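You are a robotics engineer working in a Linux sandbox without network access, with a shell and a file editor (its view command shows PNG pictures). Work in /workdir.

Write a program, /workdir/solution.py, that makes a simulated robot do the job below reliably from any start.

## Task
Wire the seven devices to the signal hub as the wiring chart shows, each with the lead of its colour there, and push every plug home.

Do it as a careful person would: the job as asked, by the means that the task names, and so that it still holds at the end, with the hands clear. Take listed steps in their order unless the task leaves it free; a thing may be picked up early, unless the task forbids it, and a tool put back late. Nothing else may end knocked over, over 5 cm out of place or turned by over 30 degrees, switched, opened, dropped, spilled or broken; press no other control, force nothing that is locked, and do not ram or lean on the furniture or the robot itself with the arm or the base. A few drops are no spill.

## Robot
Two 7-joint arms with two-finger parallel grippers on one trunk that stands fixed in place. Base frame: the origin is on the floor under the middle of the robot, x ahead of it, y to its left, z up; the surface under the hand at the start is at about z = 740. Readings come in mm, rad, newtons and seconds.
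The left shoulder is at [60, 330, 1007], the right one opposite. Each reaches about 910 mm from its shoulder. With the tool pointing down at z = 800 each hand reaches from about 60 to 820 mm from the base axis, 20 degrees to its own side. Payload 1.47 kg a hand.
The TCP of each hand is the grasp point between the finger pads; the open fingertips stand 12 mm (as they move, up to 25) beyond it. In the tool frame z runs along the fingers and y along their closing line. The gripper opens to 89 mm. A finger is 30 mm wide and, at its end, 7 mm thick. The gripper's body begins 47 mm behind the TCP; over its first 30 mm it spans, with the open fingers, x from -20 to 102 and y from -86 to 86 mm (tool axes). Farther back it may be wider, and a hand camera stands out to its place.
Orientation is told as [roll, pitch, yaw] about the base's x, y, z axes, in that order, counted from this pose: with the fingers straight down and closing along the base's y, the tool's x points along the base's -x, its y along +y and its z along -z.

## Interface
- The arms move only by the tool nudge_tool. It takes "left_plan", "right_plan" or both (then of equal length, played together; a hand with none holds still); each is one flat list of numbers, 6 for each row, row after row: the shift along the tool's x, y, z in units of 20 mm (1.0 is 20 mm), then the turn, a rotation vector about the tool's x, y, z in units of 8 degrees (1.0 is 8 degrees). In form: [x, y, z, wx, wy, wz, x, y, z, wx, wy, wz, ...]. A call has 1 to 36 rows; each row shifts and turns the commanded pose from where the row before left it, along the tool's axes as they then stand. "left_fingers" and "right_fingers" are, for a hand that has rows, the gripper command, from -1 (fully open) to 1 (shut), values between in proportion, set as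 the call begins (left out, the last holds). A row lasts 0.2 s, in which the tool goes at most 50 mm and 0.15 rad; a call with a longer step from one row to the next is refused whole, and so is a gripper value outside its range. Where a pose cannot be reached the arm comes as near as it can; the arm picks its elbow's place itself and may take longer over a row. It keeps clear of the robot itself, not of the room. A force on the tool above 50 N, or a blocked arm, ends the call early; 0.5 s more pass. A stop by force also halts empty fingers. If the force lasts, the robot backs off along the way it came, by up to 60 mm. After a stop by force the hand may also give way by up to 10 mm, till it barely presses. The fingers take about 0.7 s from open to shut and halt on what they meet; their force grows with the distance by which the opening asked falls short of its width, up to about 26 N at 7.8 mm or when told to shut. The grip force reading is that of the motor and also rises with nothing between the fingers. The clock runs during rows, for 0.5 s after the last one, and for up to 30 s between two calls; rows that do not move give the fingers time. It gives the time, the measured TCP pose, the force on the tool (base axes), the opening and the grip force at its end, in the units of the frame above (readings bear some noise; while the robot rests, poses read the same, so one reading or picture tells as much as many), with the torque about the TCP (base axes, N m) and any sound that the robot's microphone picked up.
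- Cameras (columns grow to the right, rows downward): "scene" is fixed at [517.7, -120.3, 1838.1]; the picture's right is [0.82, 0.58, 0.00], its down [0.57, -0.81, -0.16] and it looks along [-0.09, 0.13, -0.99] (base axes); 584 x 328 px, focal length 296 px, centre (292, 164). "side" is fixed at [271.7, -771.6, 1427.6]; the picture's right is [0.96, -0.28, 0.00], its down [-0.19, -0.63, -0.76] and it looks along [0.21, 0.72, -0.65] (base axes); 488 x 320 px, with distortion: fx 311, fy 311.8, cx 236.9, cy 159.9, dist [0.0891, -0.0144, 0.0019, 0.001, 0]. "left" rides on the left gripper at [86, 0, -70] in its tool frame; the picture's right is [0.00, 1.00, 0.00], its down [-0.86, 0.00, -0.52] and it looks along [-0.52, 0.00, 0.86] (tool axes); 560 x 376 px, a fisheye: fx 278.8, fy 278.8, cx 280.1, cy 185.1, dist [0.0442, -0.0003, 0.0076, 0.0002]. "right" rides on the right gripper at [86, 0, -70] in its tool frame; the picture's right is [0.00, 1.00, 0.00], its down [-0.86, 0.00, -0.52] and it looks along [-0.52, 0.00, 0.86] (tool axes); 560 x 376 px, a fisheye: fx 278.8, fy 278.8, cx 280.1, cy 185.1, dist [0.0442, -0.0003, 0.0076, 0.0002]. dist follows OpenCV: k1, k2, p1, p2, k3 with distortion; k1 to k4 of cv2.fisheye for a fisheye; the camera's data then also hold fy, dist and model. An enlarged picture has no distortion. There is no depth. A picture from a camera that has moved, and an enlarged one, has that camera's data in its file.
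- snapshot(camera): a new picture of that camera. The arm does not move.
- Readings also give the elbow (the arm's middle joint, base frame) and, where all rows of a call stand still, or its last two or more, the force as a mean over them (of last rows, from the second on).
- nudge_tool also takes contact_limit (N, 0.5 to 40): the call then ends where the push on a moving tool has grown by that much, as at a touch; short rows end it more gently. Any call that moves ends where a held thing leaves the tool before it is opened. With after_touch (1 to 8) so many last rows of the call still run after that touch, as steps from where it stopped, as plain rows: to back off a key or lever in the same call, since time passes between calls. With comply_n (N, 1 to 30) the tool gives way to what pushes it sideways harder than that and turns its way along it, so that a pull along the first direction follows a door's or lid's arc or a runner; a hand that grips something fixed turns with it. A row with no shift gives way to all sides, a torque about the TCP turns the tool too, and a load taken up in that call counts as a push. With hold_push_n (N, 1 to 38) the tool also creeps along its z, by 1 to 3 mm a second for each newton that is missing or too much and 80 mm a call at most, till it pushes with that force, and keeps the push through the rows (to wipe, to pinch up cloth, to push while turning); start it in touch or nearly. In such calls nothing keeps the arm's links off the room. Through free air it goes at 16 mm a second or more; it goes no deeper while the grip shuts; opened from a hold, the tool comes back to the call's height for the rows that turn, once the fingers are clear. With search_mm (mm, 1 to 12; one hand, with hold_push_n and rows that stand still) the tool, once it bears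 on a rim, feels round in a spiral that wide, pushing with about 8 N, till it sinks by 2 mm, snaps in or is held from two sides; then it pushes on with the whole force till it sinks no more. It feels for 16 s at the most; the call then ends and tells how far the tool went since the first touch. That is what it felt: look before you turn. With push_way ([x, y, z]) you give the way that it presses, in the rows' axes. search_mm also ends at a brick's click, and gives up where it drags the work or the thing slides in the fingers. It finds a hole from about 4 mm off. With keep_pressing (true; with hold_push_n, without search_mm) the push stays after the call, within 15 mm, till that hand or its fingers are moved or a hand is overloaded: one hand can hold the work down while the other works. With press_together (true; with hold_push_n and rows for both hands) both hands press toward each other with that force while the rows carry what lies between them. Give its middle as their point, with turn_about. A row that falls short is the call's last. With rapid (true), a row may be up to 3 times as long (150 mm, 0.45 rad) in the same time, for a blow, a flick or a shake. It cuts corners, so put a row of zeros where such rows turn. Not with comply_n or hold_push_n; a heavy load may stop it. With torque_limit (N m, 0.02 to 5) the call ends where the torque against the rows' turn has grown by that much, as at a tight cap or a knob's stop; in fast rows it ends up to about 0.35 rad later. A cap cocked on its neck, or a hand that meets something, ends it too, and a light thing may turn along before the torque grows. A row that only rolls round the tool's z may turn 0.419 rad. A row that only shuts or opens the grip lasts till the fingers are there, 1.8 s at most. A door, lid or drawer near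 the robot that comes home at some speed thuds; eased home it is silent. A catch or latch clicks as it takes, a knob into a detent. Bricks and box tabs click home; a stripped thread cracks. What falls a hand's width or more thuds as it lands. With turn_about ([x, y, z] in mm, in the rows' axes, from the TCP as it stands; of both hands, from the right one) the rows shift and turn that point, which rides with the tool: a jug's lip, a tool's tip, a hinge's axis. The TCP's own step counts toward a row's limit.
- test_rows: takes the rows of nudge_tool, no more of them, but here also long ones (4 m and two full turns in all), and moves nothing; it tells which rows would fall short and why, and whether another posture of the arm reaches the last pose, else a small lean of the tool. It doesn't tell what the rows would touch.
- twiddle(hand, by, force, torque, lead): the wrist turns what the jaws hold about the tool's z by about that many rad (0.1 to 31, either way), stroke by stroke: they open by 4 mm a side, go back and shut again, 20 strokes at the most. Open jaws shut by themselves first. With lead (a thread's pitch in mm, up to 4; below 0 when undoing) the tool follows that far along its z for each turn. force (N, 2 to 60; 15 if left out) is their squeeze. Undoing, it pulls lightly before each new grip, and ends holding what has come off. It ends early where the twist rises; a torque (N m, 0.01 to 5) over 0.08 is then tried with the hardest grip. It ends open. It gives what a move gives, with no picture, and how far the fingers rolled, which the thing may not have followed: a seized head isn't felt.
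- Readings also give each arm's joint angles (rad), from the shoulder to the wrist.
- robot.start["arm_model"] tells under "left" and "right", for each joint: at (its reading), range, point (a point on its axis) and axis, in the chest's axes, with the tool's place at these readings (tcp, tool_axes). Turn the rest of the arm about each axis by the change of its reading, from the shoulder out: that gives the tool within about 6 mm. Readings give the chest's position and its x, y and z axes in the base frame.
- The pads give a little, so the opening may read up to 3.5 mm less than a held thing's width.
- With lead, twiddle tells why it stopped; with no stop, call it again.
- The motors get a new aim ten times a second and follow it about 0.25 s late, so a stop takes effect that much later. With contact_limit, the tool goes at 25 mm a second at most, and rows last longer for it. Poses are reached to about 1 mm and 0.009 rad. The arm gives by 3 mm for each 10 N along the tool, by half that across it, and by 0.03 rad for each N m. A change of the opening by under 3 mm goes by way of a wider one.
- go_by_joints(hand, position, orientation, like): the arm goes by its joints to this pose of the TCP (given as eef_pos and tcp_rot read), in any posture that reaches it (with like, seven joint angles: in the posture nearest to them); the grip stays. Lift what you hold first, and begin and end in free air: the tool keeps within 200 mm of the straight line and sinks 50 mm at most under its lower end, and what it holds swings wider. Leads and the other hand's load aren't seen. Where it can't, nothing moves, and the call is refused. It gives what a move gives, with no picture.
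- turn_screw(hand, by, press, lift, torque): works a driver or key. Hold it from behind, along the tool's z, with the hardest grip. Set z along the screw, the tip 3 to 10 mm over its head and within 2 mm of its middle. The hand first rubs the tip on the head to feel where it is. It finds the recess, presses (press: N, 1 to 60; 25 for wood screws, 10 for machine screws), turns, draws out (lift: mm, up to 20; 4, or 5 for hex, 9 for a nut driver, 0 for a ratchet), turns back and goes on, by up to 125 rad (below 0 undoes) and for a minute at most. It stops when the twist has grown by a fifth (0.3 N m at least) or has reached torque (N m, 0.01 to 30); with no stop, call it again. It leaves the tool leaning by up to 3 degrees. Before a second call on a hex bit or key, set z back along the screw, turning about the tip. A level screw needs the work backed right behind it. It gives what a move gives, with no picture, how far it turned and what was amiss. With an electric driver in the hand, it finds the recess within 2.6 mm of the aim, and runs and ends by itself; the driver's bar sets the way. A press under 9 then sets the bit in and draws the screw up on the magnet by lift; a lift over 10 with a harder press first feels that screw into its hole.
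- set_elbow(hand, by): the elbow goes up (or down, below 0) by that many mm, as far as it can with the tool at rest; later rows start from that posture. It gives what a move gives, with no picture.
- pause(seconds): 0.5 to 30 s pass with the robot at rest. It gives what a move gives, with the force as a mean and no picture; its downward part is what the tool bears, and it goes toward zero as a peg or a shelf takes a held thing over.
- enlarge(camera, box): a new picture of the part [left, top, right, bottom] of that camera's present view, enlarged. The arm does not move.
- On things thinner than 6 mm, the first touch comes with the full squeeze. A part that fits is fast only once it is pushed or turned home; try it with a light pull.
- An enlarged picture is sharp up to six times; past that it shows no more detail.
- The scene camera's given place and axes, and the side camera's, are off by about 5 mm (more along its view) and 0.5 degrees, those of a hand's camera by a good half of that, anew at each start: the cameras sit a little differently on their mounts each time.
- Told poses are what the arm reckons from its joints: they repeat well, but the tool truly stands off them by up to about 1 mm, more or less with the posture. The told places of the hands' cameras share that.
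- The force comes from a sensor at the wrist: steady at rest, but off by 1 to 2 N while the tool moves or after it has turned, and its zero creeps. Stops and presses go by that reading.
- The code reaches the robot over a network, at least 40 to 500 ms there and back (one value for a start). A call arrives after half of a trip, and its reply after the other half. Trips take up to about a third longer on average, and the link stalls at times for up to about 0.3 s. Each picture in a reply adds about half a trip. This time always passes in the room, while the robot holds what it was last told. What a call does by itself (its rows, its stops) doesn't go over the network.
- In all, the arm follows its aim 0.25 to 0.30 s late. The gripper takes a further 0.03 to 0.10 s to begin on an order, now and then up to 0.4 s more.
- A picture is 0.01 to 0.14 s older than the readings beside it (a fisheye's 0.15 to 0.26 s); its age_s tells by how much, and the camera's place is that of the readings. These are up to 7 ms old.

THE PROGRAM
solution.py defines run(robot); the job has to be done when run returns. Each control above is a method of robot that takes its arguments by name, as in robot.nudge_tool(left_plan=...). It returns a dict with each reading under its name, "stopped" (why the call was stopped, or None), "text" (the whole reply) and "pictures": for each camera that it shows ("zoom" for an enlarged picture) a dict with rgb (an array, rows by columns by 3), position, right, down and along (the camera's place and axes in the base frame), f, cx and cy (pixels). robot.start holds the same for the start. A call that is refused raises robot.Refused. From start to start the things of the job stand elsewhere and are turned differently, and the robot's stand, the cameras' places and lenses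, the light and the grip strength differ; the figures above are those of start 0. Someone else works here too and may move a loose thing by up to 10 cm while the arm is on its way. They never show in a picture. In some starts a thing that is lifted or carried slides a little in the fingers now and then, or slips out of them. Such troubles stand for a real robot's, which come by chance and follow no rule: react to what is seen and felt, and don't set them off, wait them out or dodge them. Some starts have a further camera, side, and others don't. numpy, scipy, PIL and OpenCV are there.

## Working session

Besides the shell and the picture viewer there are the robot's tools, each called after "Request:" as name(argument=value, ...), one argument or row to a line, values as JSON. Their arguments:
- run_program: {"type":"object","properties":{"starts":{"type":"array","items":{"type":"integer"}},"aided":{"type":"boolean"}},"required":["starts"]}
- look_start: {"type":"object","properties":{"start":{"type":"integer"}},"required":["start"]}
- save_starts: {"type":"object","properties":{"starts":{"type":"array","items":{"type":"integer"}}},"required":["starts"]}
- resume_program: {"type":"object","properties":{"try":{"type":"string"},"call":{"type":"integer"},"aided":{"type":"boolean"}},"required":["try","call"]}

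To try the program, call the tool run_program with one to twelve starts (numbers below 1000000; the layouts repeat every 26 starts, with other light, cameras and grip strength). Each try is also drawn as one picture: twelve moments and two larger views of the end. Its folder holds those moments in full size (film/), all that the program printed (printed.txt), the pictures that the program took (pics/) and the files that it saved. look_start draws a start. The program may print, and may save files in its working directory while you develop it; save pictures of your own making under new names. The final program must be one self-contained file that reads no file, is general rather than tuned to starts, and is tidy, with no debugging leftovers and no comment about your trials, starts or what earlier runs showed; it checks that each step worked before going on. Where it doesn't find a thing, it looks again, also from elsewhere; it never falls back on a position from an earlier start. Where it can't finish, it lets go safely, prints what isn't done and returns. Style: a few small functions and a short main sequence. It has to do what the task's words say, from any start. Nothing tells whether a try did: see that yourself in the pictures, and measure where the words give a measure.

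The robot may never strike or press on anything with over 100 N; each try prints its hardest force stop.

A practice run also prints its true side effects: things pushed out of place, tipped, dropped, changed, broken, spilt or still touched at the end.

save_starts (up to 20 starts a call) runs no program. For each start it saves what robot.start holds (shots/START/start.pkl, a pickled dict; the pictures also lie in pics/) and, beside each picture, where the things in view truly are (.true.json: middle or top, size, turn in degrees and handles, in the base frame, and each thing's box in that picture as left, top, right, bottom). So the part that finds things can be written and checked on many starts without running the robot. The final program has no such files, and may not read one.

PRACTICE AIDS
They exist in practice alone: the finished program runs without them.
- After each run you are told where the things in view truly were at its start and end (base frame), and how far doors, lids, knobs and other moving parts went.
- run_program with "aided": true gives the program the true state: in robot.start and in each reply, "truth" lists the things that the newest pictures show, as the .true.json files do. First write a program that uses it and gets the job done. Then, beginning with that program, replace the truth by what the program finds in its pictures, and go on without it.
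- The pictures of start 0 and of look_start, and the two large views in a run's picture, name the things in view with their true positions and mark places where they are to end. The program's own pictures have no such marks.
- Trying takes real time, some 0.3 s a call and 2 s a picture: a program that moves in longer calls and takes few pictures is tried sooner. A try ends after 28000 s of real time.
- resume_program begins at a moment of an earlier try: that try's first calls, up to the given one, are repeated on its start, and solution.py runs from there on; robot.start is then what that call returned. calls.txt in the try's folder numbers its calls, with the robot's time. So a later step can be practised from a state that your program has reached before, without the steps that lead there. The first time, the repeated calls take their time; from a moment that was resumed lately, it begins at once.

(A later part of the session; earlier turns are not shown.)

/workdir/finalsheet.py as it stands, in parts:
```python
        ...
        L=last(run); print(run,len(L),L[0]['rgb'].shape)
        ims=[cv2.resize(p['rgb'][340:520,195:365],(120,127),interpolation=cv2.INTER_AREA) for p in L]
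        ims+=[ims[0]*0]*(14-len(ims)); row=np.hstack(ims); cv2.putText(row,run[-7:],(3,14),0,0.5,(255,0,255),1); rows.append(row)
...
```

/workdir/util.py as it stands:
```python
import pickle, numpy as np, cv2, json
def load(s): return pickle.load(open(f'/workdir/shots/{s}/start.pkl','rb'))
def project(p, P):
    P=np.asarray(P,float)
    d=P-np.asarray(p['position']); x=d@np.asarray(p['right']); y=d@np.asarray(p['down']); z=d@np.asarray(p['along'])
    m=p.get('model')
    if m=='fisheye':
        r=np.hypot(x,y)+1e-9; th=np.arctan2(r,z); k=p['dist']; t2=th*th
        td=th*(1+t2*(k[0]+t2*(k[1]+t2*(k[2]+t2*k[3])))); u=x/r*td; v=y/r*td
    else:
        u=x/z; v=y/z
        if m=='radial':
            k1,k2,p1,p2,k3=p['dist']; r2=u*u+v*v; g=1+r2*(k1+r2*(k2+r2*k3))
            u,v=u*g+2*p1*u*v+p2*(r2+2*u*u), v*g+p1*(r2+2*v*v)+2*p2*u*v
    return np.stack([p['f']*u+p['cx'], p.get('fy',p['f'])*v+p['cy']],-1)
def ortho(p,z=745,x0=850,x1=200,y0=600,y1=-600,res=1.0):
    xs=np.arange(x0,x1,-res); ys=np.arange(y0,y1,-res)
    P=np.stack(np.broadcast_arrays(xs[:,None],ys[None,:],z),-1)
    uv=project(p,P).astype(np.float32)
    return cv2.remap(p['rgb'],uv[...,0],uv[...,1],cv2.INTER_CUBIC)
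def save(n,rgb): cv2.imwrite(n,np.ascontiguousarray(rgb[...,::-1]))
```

Request:
run_program(
  starts=[64,65,66,67,68,69,70,71,72,73,74,75],
)

```text
start 64: the program ran to its end; ended at 817 s after 432 calls; force stops 0; side effects: none; picture: runs/031_start64/film.png
truly, at the start (base frame, mm): white lead middle [454.0, 223.0, 743.0]; white plug middle [594.0, 210.0, 747.0], turned -105.0 degrees; white plug middle [578.0, 158.0, 747.0], turned -108.0 degrees; orange lead middle [440.0, 142.0, 743.0]; orange plug middle [572.0, 101.0, 747.0], turned -117.0 degrees; orange plug middle [547.0, 52.0, 747.0], turned -121.0 degrees; black lead middle [447.0, -46.0, 743.0]; black plug middle [582.0, -8.0, 747.0], turned -85.0 degrees; black plug middle [586.0, -62.0, 747.0], turned -85.0 degrees; yellow lead middle [464.0, -168.0, 743.0]; yellow plug middle [598.0, -127.0, 747.0], turned -84.0 degrees; yellow plug middle [603.0, -181.0, 747.0], turned -84.0 degrees; grey lead middle [451.0, -246.0, 743.0]; grey plug middle [591.0, -236.0, 747.0], turned -97.0 degrees; grey plug middle [584.0, -290.0, 747.0], turned -97.0 degrees; blue lead middle [445.0, -332.0, 743.0]
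truly, at the end (base frame, mm): white lead middle [612.0, -277.0, 765.0]; white plug middle [664.0, -417.0, 774.0], turned -159.0 degrees; white plug middle [664.0, -209.0, 773.0], turned -90.0 degrees; orange lead middle [555.0, 111.0, 760.0]; orange plug middle [664.0, -19.0, 774.0], turned -90.0 degrees; orange plug middle [664.0, 227.0, 774.0], turned 95.0 degrees; black lead middle [546.0, -167.0, 767.0]; black plug middle [664.0, -277.0, 775.0], turned 44.0 degrees; black plug middle [664.0, -57.0, 775.0], turned -90.0 degrees; yellow lead middle [543.0, 83.0, 762.0]; yellow plug middle [664.0, 19.0, 775.0], turned -90.0 degrees; yellow plug middle [664.0, 157.0, 774.0], turned -122.0 degrees; grey lead middle [562.0, -330.0, 758.0]; grey plug middle [664.0, -487.0, 774.0], turned 37.0 degrees; grey plug middle [664.0, -171.0, 774.0], turned -90.0 degrees; blue lead middle [533.0, -3.0, 757.0]
Trying again: the white plug does not lie well in the fingers
Trying again: the lead is caught or has slipped
All seven leads are wired.

start 65: the program ran to its end; ended at 737 s after 378 calls; force stops 0; side effects: none; picture: runs/031_start65/film.png
truly, at the start (base frame, mm): white lead middle [467.0, 271.0, 743.0]; white plug middle [571.0, 365.0, 747.0], turned -67.0 degrees; white plug middle [597.0, 318.0, 748.0], turned -64.0 degrees; orange lead middle [479.0, 282.0, 745.0]; orange plug middle [616.0, 271.0, 747.0], turned -105.0 degrees; orange plug middle [605.0, 219.0, 747.0], turned -106.0 degrees; black lead middle [437.0, 143.0, 743.0]; black plug middle [575.0, 164.0, 747.0], turned -93.0 degrees; black plug middle [573.0, 110.0, 747.0], turned -93.0 degrees; yellow lead middle [455.0, 37.0, 743.0]; yellow plug middle [594.0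, 42.0, 747.0], turned -99.0 degrees; yellow plug middle [586.0, -11.0, 747.0], turned -99.0 degrees; grey lead middle [493.0, -125.0, 743.0]; grey plug middle [628.0, -85.0, 747.0], turned -85.0 degrees; grey plug middle [632.0, -139.0, 747.0], turned -85.0 degrees; blue lead middle [386.0, -218.0, 743.0]
truly, at the end (base frame, mm): white lead middle [539.0, -175.0, 765.0]; white plug middle [664.0, -59.0, 774.0], turned 91.0 degrees; white plug middle [664.0, -267.0, 774.0], turned -90.0 degrees; orange lead middle [546.0, 253.0, 757.0]; orange plug middle [664.0, 131.0, 774.0], turned -90.0 degrees; orange plug middle [664.0, 377.0, 774.0], turned 90.0 degrees; black lead middle [539.0, -22.0, 754.0]; black plug middle [664.0, 93.0, 774.0], turned -89.0 degrees; black plug middle [664.0, -127.0, 774.0], turned -90.0 degrees; yellow lead middle [530.0, 241.0, 758.0]; yellow plug middle [664.0, 307.0, 774.0], turned -89.0 degrees; yellow plug middle [664.0, 170.0, 774.0], turned -91.0 degrees; grey lead middle [556.0, -179.0, 756.0]; grey plug middle [664.0, -21.0, 774.0], turned -90.0 degrees; grey plug middle [664.0, -337.0, 774.0], turned -90.0 degrees; blue lead middle [533.0, 141.0, 758.0]
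Trying again: the orange plug does not lie well in the fingers
All seven leads are wired.

start 66: the program ran to its end; ended at 811 s after 388 calls; force stops 0; side effects: none; picture: runs/031_start66/film.png
truly, at the start (base frame, mm): white lead middle [362.0, 178.0, 743.0]; white plug middle [499.0, 206.0, 747.0], turned -89.0 degrees; white plug middle [499.0, 152.0, 747.0], turned -89.0 degrees; orange lead middle [337.0, 87.0, 743.0]; orange plug middle [476.0, 96.0, 747.0], turned -98.0 degrees; orange plug middle [469.0, 43.0, 747.0], turned -97.0 degrees; black lead middle [430.0, 54.0, 743.0]; black plug middle [570.0, 57.0, 747.0], turned -100.0 degrees; black plug middle [561.0, 4.0, 747.0], turned -100.0 degrees; yellow lead middle [407.0, -69.0, 743.0]; yellow plug middle [546.0, -62.0, 747.0], turned -98.0 degrees; yellow plug middle [539.0, -115.0, 747.0], turned -98.0 degrees; grey lead middle [420.0, -213.0, 743.0]; grey plug middle [549.0, -160.0, 747.0], turned -79.0 degrees; grey plug middle [559.0, -213.0, 747.0], turned -79.0 degrees; blue lead middle [419.0, -330.0, 743.0]
truly, at the end (base frame, mm): white lead middle [497.0, -271.0, 764.0]; white plug middle [614.0, -367.0, 774.0], turned 86.0 degrees; white plug middle [614.0, -159.0, 774.0], turned -90.0 degrees; orange lead middle [524.0, 158.0, 773.0]; orange plug middle [614.0, 31.0, 774.0], turned -90.0 degrees; orange plug middle [614.0, 277.0, 774.0], turned -156.0 degrees; black lead middle [489.0, -115.0, 753.0]; black plug middle [614.0, -7.0, 774.0], turned -90.0 degrees; black plug middle [614.0, -227.0, 774.0], turned -91.0 degrees; yellow lead middle [491.0, 150.0, 765.0]; yellow plug middle [614.0, 69.0, 774.0], turned -90.0 degrees; yellow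 plug middle [614.0, 207.0, 774.0], turned 109.0 degrees; grey lead middle [510.0, -281.0, 754.0]; grey plug middle [614.0, -437.0, 774.0], turned 90.0 degrees; grey plug middle [614.0, -121.0, 774.0], turned -90.0 degrees; blue lead middle [495.0, 47.0, 764.0]
All seven leads are wired.

start 67: the program ran to its end; ended at 702 s after 384 calls; force stops 0; side effects: none; picture: runs/031_start67/film.png
truly, at the start (base frame, mm): white lead middle [295.0, 238.0, 743.0]; white plug middle [434.0, 226.0, 747.0], turned -106.0 degrees; white plug middle [419.0, 174.0, 747.0], turned -106.0 degrees; orange lead middle [316.0, 147.0, 743.0]; orange plug middle [453.0, 120.0, 747.0], turned -112.0 degrees; orange plug middle [433.0, 70.0, 747.0], turned -112.0 degrees; black lead middle [332.0, -27.0, 743.0]; black plug middle [472.0, -13.0, 747.0], turned -96.0 degrees; black plug middle [466.0, -67.0, 747.0], turned -96.0 degrees; yellow lead middle [385.0, -108.0, 743.0]; yellow plug middle [524.0, -113.0, 747.0], turned -103.0 degrees; yellow plug middle [512.0, -166.0, 747.0], turned -103.0 degrees; grey lead middle [360.0, -262.0, 743.0]; grey plug middle [497.0, -239.0, 747.0], turned -92.0 degrees; grey plug middle [496.0, -293.0, 747.0], turned -92.0 degrees; blue lead middle [334.0, -426.0, 743.0]
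truly, at the end (base frame, mm): white lead middle [436.0, -310.0, 757.0]; white plug middle [564.0, -209.0, 774.0], turned -90.0 degrees; white plug middle [564.0, -417.0, 774.0], turned -90.0 degrees; orange lead middle [455.0, 107.0, 760.0]; orange plug middle [564.0, -19.0, 774.0], turned -90.0 degrees; orange plug middle [564.0, 227.0, 774.0], turned 142.0 degrees; black lead middle [438.0, -163.0, 757.0]; black plug middle [564.0, -57.0, 774.0], turned -90.0 degrees; black plug middle [564.0, -277.0, 775.0], turned -90.0 degrees; yellow lead middle [445.0, 80.0, 759.0]; yellow plug middle [564.0, 19.0, 774.0], turned -90.0 degrees; yellow plug middle [564.0, 157.0, 774.0], turned -88.0 degrees; grey lead middle [461.0, -330.0, 755.0]; grey plug middle [564.0, -487.0, 774.0], turned 90.0 degrees; grey plug middle [564.0, -171.0, 774.0], turned -90.0 degrees; blue lead middle [434.0, -5.0, 757.0]
All seven leads are wired.

start 68: the program ran to its end; ended at 753 s after 389 calls; force stops 0; side effects: none; picture: runs/031_start68/film.png
truly, at the start (base frame, mm): white lead middle [381.0, 463.0, 743.0]; white plug middle [513.0, 417.0, 747.0], turned -120.0 degrees; white plug middle [486.0, 370.0, 747.0], turned -120.0 degrees; orange lead middle [395.0, 335.0, 743.0]; orange plug middle [533.0, 318.0, 747.0], turned -108.0 degrees; orange plug middle [517.0, 267.0, 747.0], turned -108.0 degrees; black lead middle [343.0, 179.0, 743.0]; black plug middle [483.0, 172.0, 747.0], turned -104.0 degrees; black plug middle [469.0, 119.0, 747.0], turned -104.0 degrees; yellow lead middle [373.0, -28.0, 744.0]; yellow plug middle [505.0, 23.0, 747.0], turned -78.0 degrees; yellow plug middle [510.0, -33.0, 747.0], turned -83.0 degrees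; grey lead middle [383.0, -96.0, 744.0]; grey plug middle [521.0, -84.0, 747.0], turned -95.0 degrees; grey plug middle [518.0, -138.0, 747.0], turned -97.0 degrees; blue lead middle [310.0, -119.0, 744.0]
truly, at the end (base frame, mm): white lead middle [436.0, -160.0, 756.0]; white plug middle [564.0, -59.0, 774.0], turned -90.0 degrees; white plug middle [564.0, -267.0, 774.0], turned -90.0 degrees; orange lead middle [443.0, 250.0, 754.0]; orange plug middle [564.0, 377.0, 774.0], turned -90.0 degrees; orange plug middle [564.0, 131.0, 774.0], turned -90.0 degrees; black lead middle [438.0, -24.0, 755.0]; black plug middle [564.0, 93.0, 774.0], turned -89.0 degrees; black plug middle [564.0, -127.0, 774.0], turned -90.0 degrees; yellow lead middle [443.0, 231.0, 766.0]; yellow plug middle [564.0, 307.0, 775.0], turned -4.0 degrees; yellow plug middle [564.0, 169.0, 774.0], turned -90.0 degrees; grey lead middle [456.0, -174.0, 758.0]; grey plug middle [564.0, -337.0, 774.0], turned 90.0 degrees; grey plug middle [564.0, -21.0, 774.0], turned 90.0 degrees; blue lead middle [434.0, 137.0, 757.0]
All seven leads are wired.

start 69: the program ran to its end; ended at 973 s after 532 calls; force stops 0; side effects: none; picture: runs/031_start69/film.png
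truly, at the start (base frame, mm): white lead middle [284.0, 179.0, 743.0]; white plug middle [406.0, 249.0, 747.0], turned -72.0 degrees; white plug middle [425.0, 186.0, 748.0], turned -75.0 degrees; orange lead middle [386.0, 156.0, 743.0]; orange plug middle [491.0, 248.0, 747.0], turned -60.0 degrees; orange plug middle [518.0, 201.0, 747.0], turned -60.0 degrees; black lead middle [393.0, 46.0, 743.0]; black plug middle [519.0, 106.0, 747.0], turned -76.0 degrees; black plug middle [533.0, 54.0, 747.0], turned -76.0 degrees; yellow lead middle [375.0, -32.0, 744.0]; yellow plug middle [507.0, 11.0, 747.0], turned -82.0 degrees; yellow plug middle [514.0, -43.0, 747.0], turned -85.0 degrees; grey lead middle [379.0, -93.0, 743.0]; grey plug middle [518.0, -88.0, 747.0], turned -90.0 degrees; grey plug middle [511.0, -141.0, 747.0], turned -100.0 degrees; blue lead middle [325.0, -181.0, 743.0]
truly, at the end (base frame, mm): white lead middle [457.0, -209.0, 769.0]; white plug middle [564.0, -109.0, 774.0], turned -90.0 degrees; white plug middle [564.0, -317.0, 774.0], turned 126.0 degrees; orange lead middle [451.0, 204.0, 766.0]; orange plug middle [564.0, 81.0, 774.0], turned -90.0 degrees; orange plug middle [564.0, 327.0, 774.0], turned 136.0 degrees; black lead middle [437.0, -67.0, 759.0]; black plug middle [564.0, 43.0, 774.0], turned -90.0 degrees; black plug middle [564.0, -177.0, 774.0], turned -90.0 degrees; yellow lead middle [456.0, 185.0, 773.0]; yellow plug middle [564.0, 257.0, 775.0], turned 90.0 degrees; yellow plug middle [564.0, 119.0, 774.0], turned -79.0 degrees; grey lead middle [465.0, -228.0, 759.0]; grey plug middle [564.0, -386.0, 774.0], turned 73.0 degrees; grey plug middle [564.0, -71.0, 774.0], turned -90.0 degrees; blue lead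 middle [435.0, 93.0, 753.0]
Trying again: the fingers find no room
Trying again: the yellow plug cannot be gripped as it lies
Trying again: the lead is caught or has slipped
Trying again: the left hand has no proper hold
All seven leads are wired.

start 70: the program ran to its end; ended at 652 s after 354 calls; force stops 0; side effects: none; picture: runs/031_start70/film.png
truly, at the start (base frame, mm): white lead middle [403.0, 310.0, 744.0]; white plug middle [538.0, 351.0, 747.0], turned -83.0 degrees; white plug middle [541.0, 290.0, 747.0], turned -90.0 degrees; orange lead middle [491.0, 290.0, 744.0]; orange plug middle [631.0, 287.0, 747.0], turned -105.0 degrees; orange plug middle [617.0, 234.0, 747.0], turned -97.0 degrees; black lead middle [433.0, 69.0, 743.0]; black plug middle [555.0, 138.0, 747.0], turned -72.0 degrees; black plug middle [572.0, 87.0, 747.0], turned -72.0 degrees; yellow lead middle [458.0, -17.0, 743.0]; yellow plug middle [588.0, 35.0, 747.0], turned -79.0 degrees; yellow plug middle [598.0, -18.0, 747.0], turned -79.0 degrees; grey lead middle [415.0, -146.0, 743.0]; grey plug middle [521.0, -59.0, 747.0], turned -55.0 degrees; grey plug middle [550.0, -103.0, 747.0], turned -67.0 degrees; blue lead middle [467.0, -241.0, 743.0]
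truly, at the end (base frame, mm): white lead middle [538.0, -163.0, 753.0]; white plug middle [664.0, -59.0, 774.0], turned -90.0 degrees; white plug middle [664.0, -267.0, 774.0], turned -90.0 degrees; orange lead middle [543.0, 255.0, 755.0]; orange plug middle [664.0, 131.0, 774.0], turned 90.0 degrees; orange plug middle [664.0, 377.0, 774.0], turned 90.0 degrees; black lead middle [548.0, -20.0, 765.0]; black plug middle [664.0, -127.0, 775.0], turned 0.0 degrees; black plug middle [664.0, 93.0, 774.0], turned -90.0 degrees; yellow lead middle [532.0, 229.0, 756.0]; yellow plug middle [664.0, 307.0, 775.0], turned -90.0 degrees; yellow plug middle [664.0, 169.0, 774.0], turned -90.0 degrees; grey lead middle [572.0, -179.0, 757.0]; grey plug middle [664.0, -337.0, 774.0], turned 106.0 degrees; grey plug middle [664.0, -21.0, 775.0], turned -90.0 degrees; blue lead middle [543.0, 147.0, 765.0]
All seven leads are wired.

start 71: the program ran to its end; ended at 1039 s after 612 calls; force stops 0; side effects: none; picture: runs/031_start71/film.png
truly, at the start (base frame, mm): white lead middle [391.0, 351.0, 743.0]; white plug middle [525.0, 391.0, 747.0], turned -84.0 degrees; white plug middle [531.0, 338.0, 747.0], turned -84.0 degrees; orange lead middle [437.0, 273.0, 743.0]; orange plug middle [576.0, 280.0, 747.0], turned -98.0 degrees; orange plug middle [568.0, 226.0, 747.0], turned -98.0 degrees; black lead middle [396.0, 174.0, 743.0]; black plug middle [540.0, 175.0, 747.0], turned -93.0 degrees; black plug middle [520.0, 123.0, 747.0], turned -102.0 degrees; yellow lead middle [394.0, 87.0, 743.0]; yellow plug middle [527.0, 64.0, 747.0], turned -105.0 degrees; yellow plug middle [515.0, 10.0, 747.0], turned -116.0 degrees; grey lead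 middle [439.0, -108.0, 743.0]; grey plug middle [563.0, -45.0, 747.0], turned -74.0 degrees; grey plug middle [578.0, -97.0, 747.0], turned -74.0 degrees; blue lead middle [374.0, -237.0, 743.0]
truly, at the end (base frame, mm): white lead middle [487.0, -148.0, 761.0]; white plug middle [614.0, -59.0, 774.0], turned -90.0 degrees; white plug middle [614.0, -267.0, 774.0], turned -91.0 degrees; orange lead middle [496.0, 262.0, 757.0]; orange plug middle [614.0, 131.0, 774.0], turned -90.0 degrees; orange plug middle [614.0, 377.0, 774.0], turned -166.0 degrees; black lead middle [496.0, -17.0, 763.0]; black plug middle [614.0, -127.0, 774.0], turned 94.0 degrees; black plug middle [614.0, 93.0, 774.0], turned -90.0 degrees; yellow lead middle [493.0, 239.0, 767.0]; yellow plug middle [614.0, 169.0, 774.0], turned -90.0 degrees; yellow plug middle [614.0, 307.0, 774.0], turned 143.0 degrees; grey lead middle [508.0, -176.0, 755.0]; grey plug middle [614.0, -336.0, 774.0], turned 87.0 degrees; grey plug middle [614.0, -21.0, 774.0], turned -89.0 degrees; blue lead middle [492.0, 147.0, 764.0]
Trying again: the fingers find no room
Trying again: the fingers find no room
Trying again: the fingers find no room
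Trying again: the fingers find no room
All seven leads are wired.

start 72: the program ran to its end; ended at 954 s after 487 calls; force stops 0; side effects: none; picture: runs/031_start72/film.png
truly, at the start (base frame, mm): white lead middle [435.0, 340.0, 743.0]; white plug middle [573.0, 362.0, 747.0], turned -92.0 degrees; white plug middle [571.0, 308.0, 747.0], turned -92.0 degrees; orange lead middle [464.0, 181.0, 743.0]; orange plug middle [591.0, 239.0, 747.0], turned -77.0 degrees; orange plug middle [604.0, 187.0, 747.0], turned -77.0 degrees; black lead middle [482.0, 41.0, 743.0]; black plug middle [615.0, 88.0, 747.0], turned -81.0 degrees; black plug middle [619.0, 34.0, 747.0], turned -89.0 degrees; yellow lead middle [473.0, -5.0, 745.0]; yellow plug middle [608.0, -9.0, 747.0], turned -99.0 degrees; yellow plug middle [604.0, -64.0, 747.0], turned -107.0 degrees; grey lead middle [459.0, -91.0, 743.0]; grey plug middle [597.0, -108.0, 747.0], turned -107.0 degrees; grey plug middle [583.0, -159.0, 747.0], turned -109.0 degrees; blue lead middle [460.0, -325.0, 744.0]
truly, at the end (base frame, mm): white lead middle [549.0, -198.0, 758.0]; white plug middle [664.0, -317.0, 774.0], turned 90.0 degrees; white plug middle [664.0, -109.0, 774.0], turned 90.0 degrees; orange lead middle [544.0, 214.0, 765.0]; orange plug middle [664.0, 81.0, 774.0], turned -90.0 degrees; orange plug middle [664.0, 327.0, 774.0], turned 177.0 degrees; black lead middle [548.0, -73.0, 764.0]; black plug middle [664.0, -177.0, 774.0], turned -33.0 degrees; black plug middle [664.0, 43.0, 774.0], turned -90.0 degrees; yellow lead middle [540.0, 195.0, 767.0]; yellow plug middle [664.0, 119.0, 774.0], turned -90.0 degrees; yellow plug middle [664.0, 257.0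, 774.0], turned 159.0 degrees; grey lead middle [556.0, -229.0, 754.0]; grey plug middle [664.0, -71.0, 774.0], turned -90.0 degrees; grey plug middle [664.0, -387.0, 774.0], turned -91.0 degrees; blue lead middle [534.0, 88.0, 760.0]
Trying again: the grey lead is not where it was seen
Trying again: the white plug cannot be gripped as it lies
Trying again: the fingers find no room
Trying again: the white lead is not where it was seen
All seven leads are wired.

start 73: the program ran to its end; ended at 933 s after 432 calls; force stops 0; side effects: none; picture: runs/031_start73/film.png
truly, at the start (base frame, mm): white lead middle [402.0, 278.0, 744.0]; white plug middle [525.0, 341.0, 747.0], turned -71.0 degrees; white plug middle [543.0, 290.0, 747.0], turned -78.0 degrees; orange lead middle [401.0, 228.0, 743.0]; orange plug middle [545.0, 225.0, 747.0], turned -99.0 degrees; orange plug middle [524.0, 173.0, 747.0], turned -100.0 degrees; black lead middle [489.0, 112.0, 743.0]; black plug middle [628.0, 101.0, 747.0], turned -106.0 degrees; black plug middle [614.0, 49.0, 747.0], turned -106.0 degrees; yellow lead middle [437.0, -52.0, 743.0]; yellow plug middle [565.0, 5.0, 747.0], turned -77.0 degrees; yellow plug middle [577.0, -48.0, 747.0], turned -77.0 degrees; grey lead middle [468.0, -162.0, 743.0]; grey plug middle [591.0, -97.0, 747.0], turned -72.0 degrees; grey plug middle [608.0, -148.0, 747.0], turned -74.0 degrees; blue lead middle [460.0, -250.0, 744.0]
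truly, at the end (base frame, mm): white lead middle [537.0, -200.0, 761.0]; white plug middle [664.0, -109.0, 774.0], turned -90.0 degrees; white plug middle [664.0, -317.0, 774.0], turned -90.0 degrees; orange lead middle [553.0, 209.0, 763.0]; orange plug middle [664.0, 81.0, 774.0], turned -90.0 degrees; orange plug middle [664.0, 327.0, 774.0], turned 164.0 degrees; black lead middle [539.0, -66.0, 753.0]; black plug middle [664.0, 43.0, 774.0], turned -90.0 degrees; black plug middle [664.0, -177.0, 774.0], turned -90.0 degrees; yellow lead middle [531.0, 186.0, 756.0]; yellow plug middle [664.0, 257.0, 774.0], turned -89.0 degrees; yellow plug middle [664.0, 119.0, 774.0], turned -90.0 degrees; grey lead middle [563.0, -230.0, 756.0]; grey plug middle [664.0, -387.0, 774.0], turned -59.0 degrees; grey plug middle [664.0, -71.0, 774.0], turned -90.0 degrees; blue lead middle [534.0, 92.0, 757.0]
Trying again: the left hand has no proper hold
All seven leads are wired.

start 74: the program ran to its end; ended at 798 s after 432 calls; force stops 0; side effects: none; picture: runs/031_start74/film.png
truly, at the start (base frame, mm): white lead middle [311.0, 214.0, 743.0]; white plug middle [442.0, 263.0, 747.0], turned -81.0 degrees; white plug middle [450.0, 210.0, 747.0], turned -81.0 degrees; orange lead middle [299.0, 137.0, 744.0]; orange plug middle [437.0, 158.0, 747.0], turned -92.0 degrees; orange plug middle [434.0, 104.0, 748.0], turned -92.0 degrees; black lead middle [344.0, 90.0, 743.0]; black plug middle [472.0, 33.0, 747.0], turned -125.0 degrees; black plug middle [440.0, -11.0, 747.0], turned -125.0 degrees; yellow lead middle [368.0, -103.0, 743.0]; yellow plug middle [503.0, -67.0, 747.0], turned -86.0 degrees; yellow plug middle [506.0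, -121.0, 747.0], turned -86.0 degrees; grey lead middle [274.0, -132.0, 742.0]; grey plug middle [407.0, -89.0, 747.0], turned -83.0 degrees; grey plug middle [413.0, -143.0, 747.0], turned -83.0 degrees; blue lead middle [365.0, -352.0, 743.0]
truly, at the end (base frame, mm): white lead middle [455.0, -260.0, 754.0]; white plug middle [564.0, -367.0, 774.0], turned -90.0 degrees; white plug middle [564.0, -159.0, 774.0], turned -89.0 degrees; orange lead middle [449.0, 159.0, 763.0]; orange plug middle [564.0, 31.0, 774.0], turned -90.0 degrees; orange plug middle [564.0, 277.0, 774.0], turned -164.0 degrees; black lead middle [449.0, -119.0, 767.0]; black plug middle [564.0, -227.0, 775.0], turned 16.0 degrees; black plug middle [564.0, -7.0, 774.0], turned -90.0 degrees; yellow lead middle [431.0, 139.0, 756.0]; yellow plug middle [564.0, 207.0, 774.0], turned -90.0 degrees; yellow plug middle [564.0, 69.0, 774.0], turned -91.0 degrees; grey lead middle [456.0, -279.0, 756.0]; grey plug middle [564.0, -121.0, 774.0], turned -90.0 degrees; grey plug middle [564.0, -437.0, 774.0], turned -90.0 degrees; blue lead middle [436.0, 45.0, 764.0]
Trying again: the right hand has no proper hold
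Trying again: the blue plug cannot be gripped as it lies
Trying again: the lead is caught or has slipped
All seven leads are wired.

start 75: the program ran to its end; ended at 876 s after 482 calls; force stops 0; side effects: none; picture: runs/031_start75/film.png
truly, at the start (base frame, mm): white lead middle [432.0, 205.0, 746.0]; white plug middle [561.0, 263.0, 747.0], turned -75.0 degrees; white plug middle [568.0, 213.0, 748.0], turned -78.0 degrees; orange lead middle [467.0, 180.0, 744.0]; orange plug middle [605.0, 171.0, 747.0], turned -99.0 degrees; orange plug middle [593.0, 120.0, 747.0], turned -109.0 degrees; black lead middle [478.0, 96.0, 743.0]; black plug middle [606.0, 48.0, 747.0], turned -123.0 degrees; black plug middle [582.0, -1.0, 747.0], turned -123.0 degrees; yellow lead middle [457.0, -100.0, 743.0]; yellow plug middle [593.0, -68.0, 747.0], turned -88.0 degrees; yellow plug middle [594.0, -120.0, 747.0], turned -92.0 degrees; grey lead middle [478.0, -164.0, 744.0]; grey plug middle [618.0, -167.0, 747.0], turned -95.0 degrees; grey plug middle [605.0, -216.0, 747.0], turned -106.0 degrees; blue lead middle [408.0, -288.0, 743.0]
truly, at the end (base frame, mm): white lead middle [555.0, -287.0, 767.0]; white plug middle [664.0, -367.0, 774.0], turned -124.0 degrees; white plug middle [664.0, -159.0, 774.0], turned -92.0 degrees; orange lead middle [554.0, 152.0, 765.0]; orange plug middle [664.0, 31.0, 775.0], turned -90.0 degrees; orange plug middle [664.0, 277.0, 775.0], turned 166.0 degrees; black lead middle [539.0, -118.0, 752.0]; black plug middle [664.0, -7.0, 774.0], turned -90.0 degrees; black plug middle [664.0, -227.0, 774.0], turned -90.0 degrees; yellow lead middle [550.0, 129.0, 770.0]; yellow plug middle [664.0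, 207.0, 775.0], turned -20.0 degrees; yellow plug middle [664.0, 69.0, 774.0], turned -90.0 degrees; grey lead middle [556.0, -278.0, 755.0]; grey plug middle [664.0, -121.0, 774.0], turned -90.0 degrees; grey plug middle [664.0, -437.0, 774.0], turned -90.0 degrees; blue lead middle [533.0, 44.0, 761.0]
All seven leads are wired.
```

```bash
cd /workdir; md5sum solution.py runs/031_start64/solution.py; sed -i 's/\[340:520,195:365\],(120,127)/[330:520,185:385],(120,114)/' finalsheet.py; python3 finalsheet.py view/a.png $(ls runs | grep ^031) | awk '{printf $2" "}'; echo; OMP_NUM_THREADS=1 python3 gaps.py '031*'
python3 - <<'EOF'
import cv2,glob,numpy as np
ims=[]
for f in sorted(glob.glob('runs/031*/film.png')):
    im=cv2.imread(f)[400:590,960:1280]; im=cv2.resize(im,None,fx=1.3,fy=1.3,interpolation=cv2.INTER_CUBIC); cv2.putText(im,f.split('/')[1][-7:],(300,235),0,0.6,(255,0,255),2); ims.append(im)
cv2.imwrite('view/b.png',np.vstack([np.hstack(ims[k:k+4]) for k in (0,4,8)]))
EOF
```

```text
f84b75a7c87e4308ade12373ceb60e94  solution.py
f84b75a7c87e4308ade12373ceb60e94  runs/031_start64/solution.py
14 14 14 14 14 14 14 14 14 14 14 14 
031_start64 [ 0.23  0.45 -0.04 -0.25 -0.08 -0.05  0.6   0.02 -0.02  0.73 -0.1   0.58  0.77  0.25] regrips 1
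031_start65 [ 0.06  0.38 -0.53  0.3  -0.12 -0.02 -0.1  -0.23  0.14  0.02  0.15  0.56  0.53  0.25] regrips 0
031_start66 [ 0.36  0.23 -0.09  0.17 -0.14 -0.28 -0.33 -0.23 -0.15 -0.33 -0.71  0.67  0.38 -0.03] regrips 2
031_start67 [-0.19  0.63 -0.43 -0.17 -0.18 -0.33 -0.49 -0.49 -0.05 -0.2  -0.24  0.54  0.59  0.18] regrips 1
031_start68 [ 0.38  0.6   0.1  -0.13  0.35 -0.31  0.05 -0.14  0.1  -0.41  0.08  0.56  0.55  0.06] regrips 2
031_start69 [ 0.14  0.45 -0.1   0.   -0.13 -0.33 -0.12 -0.05 -0.16 -0.22 -0.09  0.6   0.42  0.03] regrips 2
031_start70 [-0.14  0.72 -0.4   0.04 -0.26 -0.33 -0.31 -0.16  0.01 -0.29 -0.22  0.79  0.49  0.13] regrips 0
031_start71 [ 0.26  0.73 -0.28  0.09  0.15 -0.29 -0.18 -0.03  0.16 -0.12  0.05  0.91  0.29  0.15] regrips 1
031_start72 [ 0.44  0.54 -0.24 -0.03  0.06 -0.03 -0.23 -0.12  0.08 -0.15 -0.55  0.69  0.38  0.26] regrips 0
031_start73 [-0.02  0.67 -0.03 -0.2  -0.18 -0.34 -0.25 -0.17 -0.02 -0.3  -0.37  0.38  0.45 -0.05] regrips 0
031_start74 [-0.05  0.59 -0.28 -0.82 -0.43  0.02 -0.   -0.53 -0.19 -0.43 -0.15 -0.08  0.61  0.47] regrips 1
031_start75 [-0.53  0.08 -0.27 -0.24 -0.4  -0.17 -0.06 -0.4   0.03 -0.05 -0.21  0.41  0.58 -0.03] regrips 3
[-0.82 -0.43 -0.03  0.65  0.78  0.91]
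```

View /workdir/view/a.png

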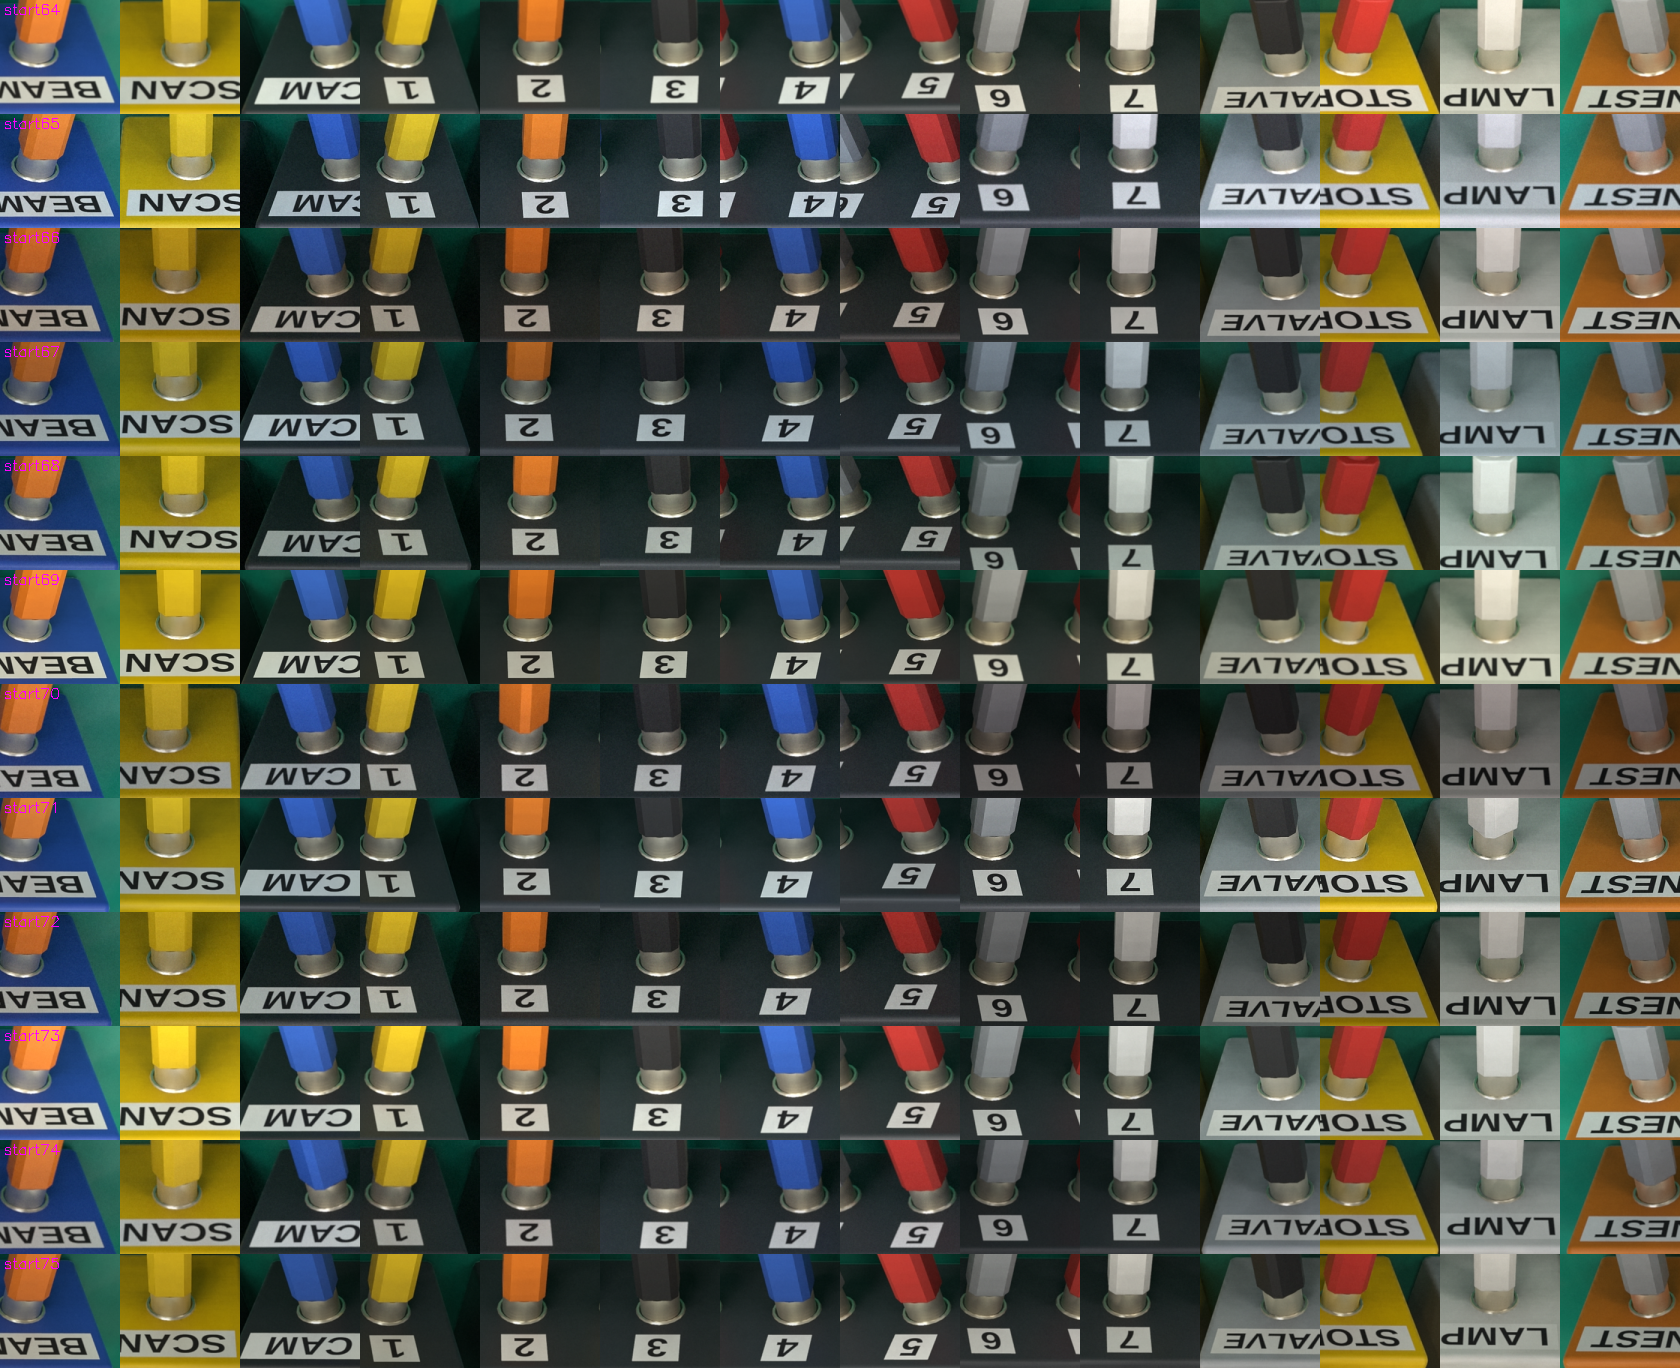

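View /workdir/view/b.png

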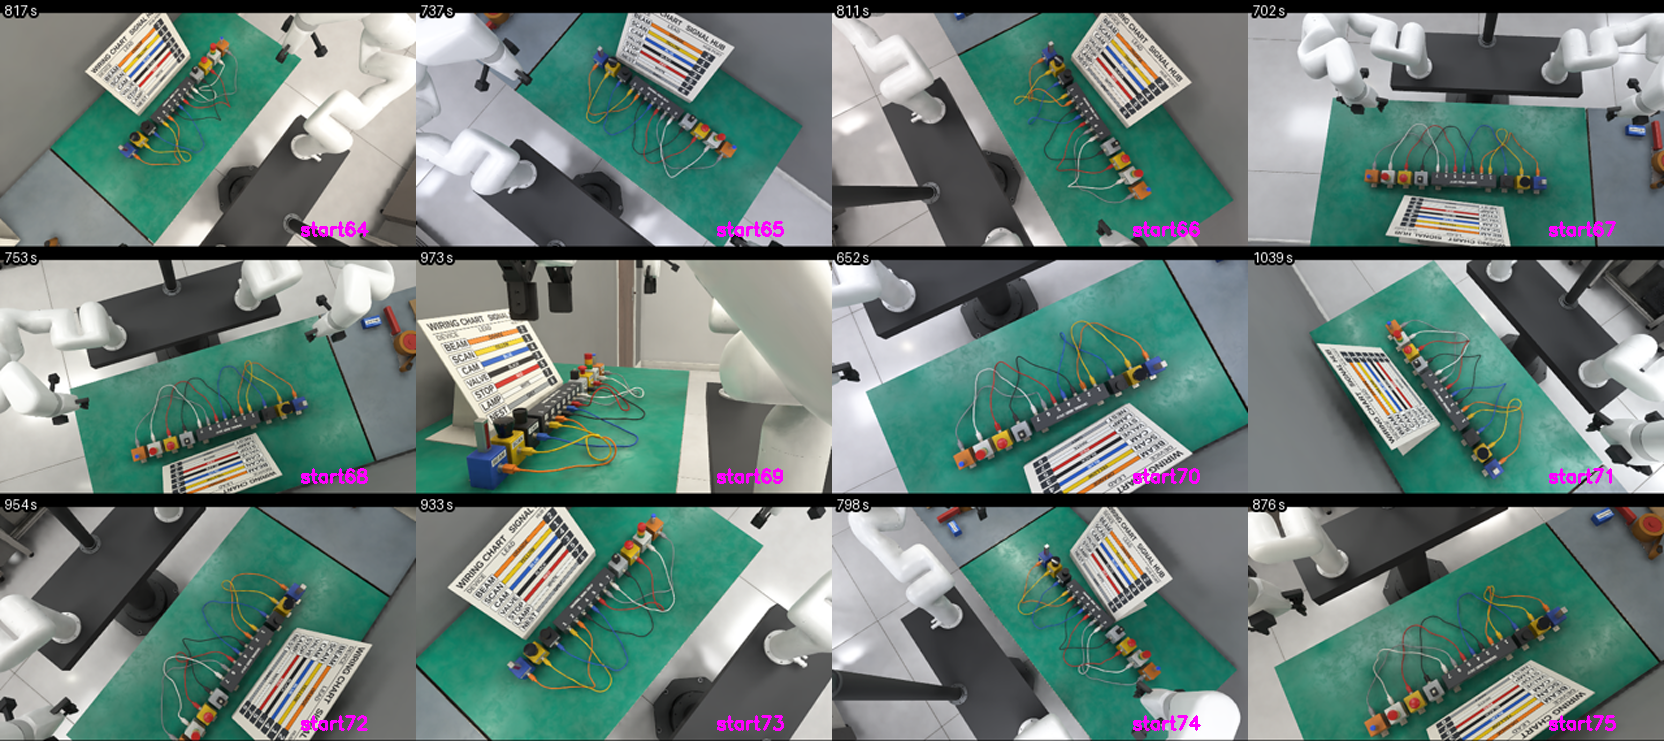

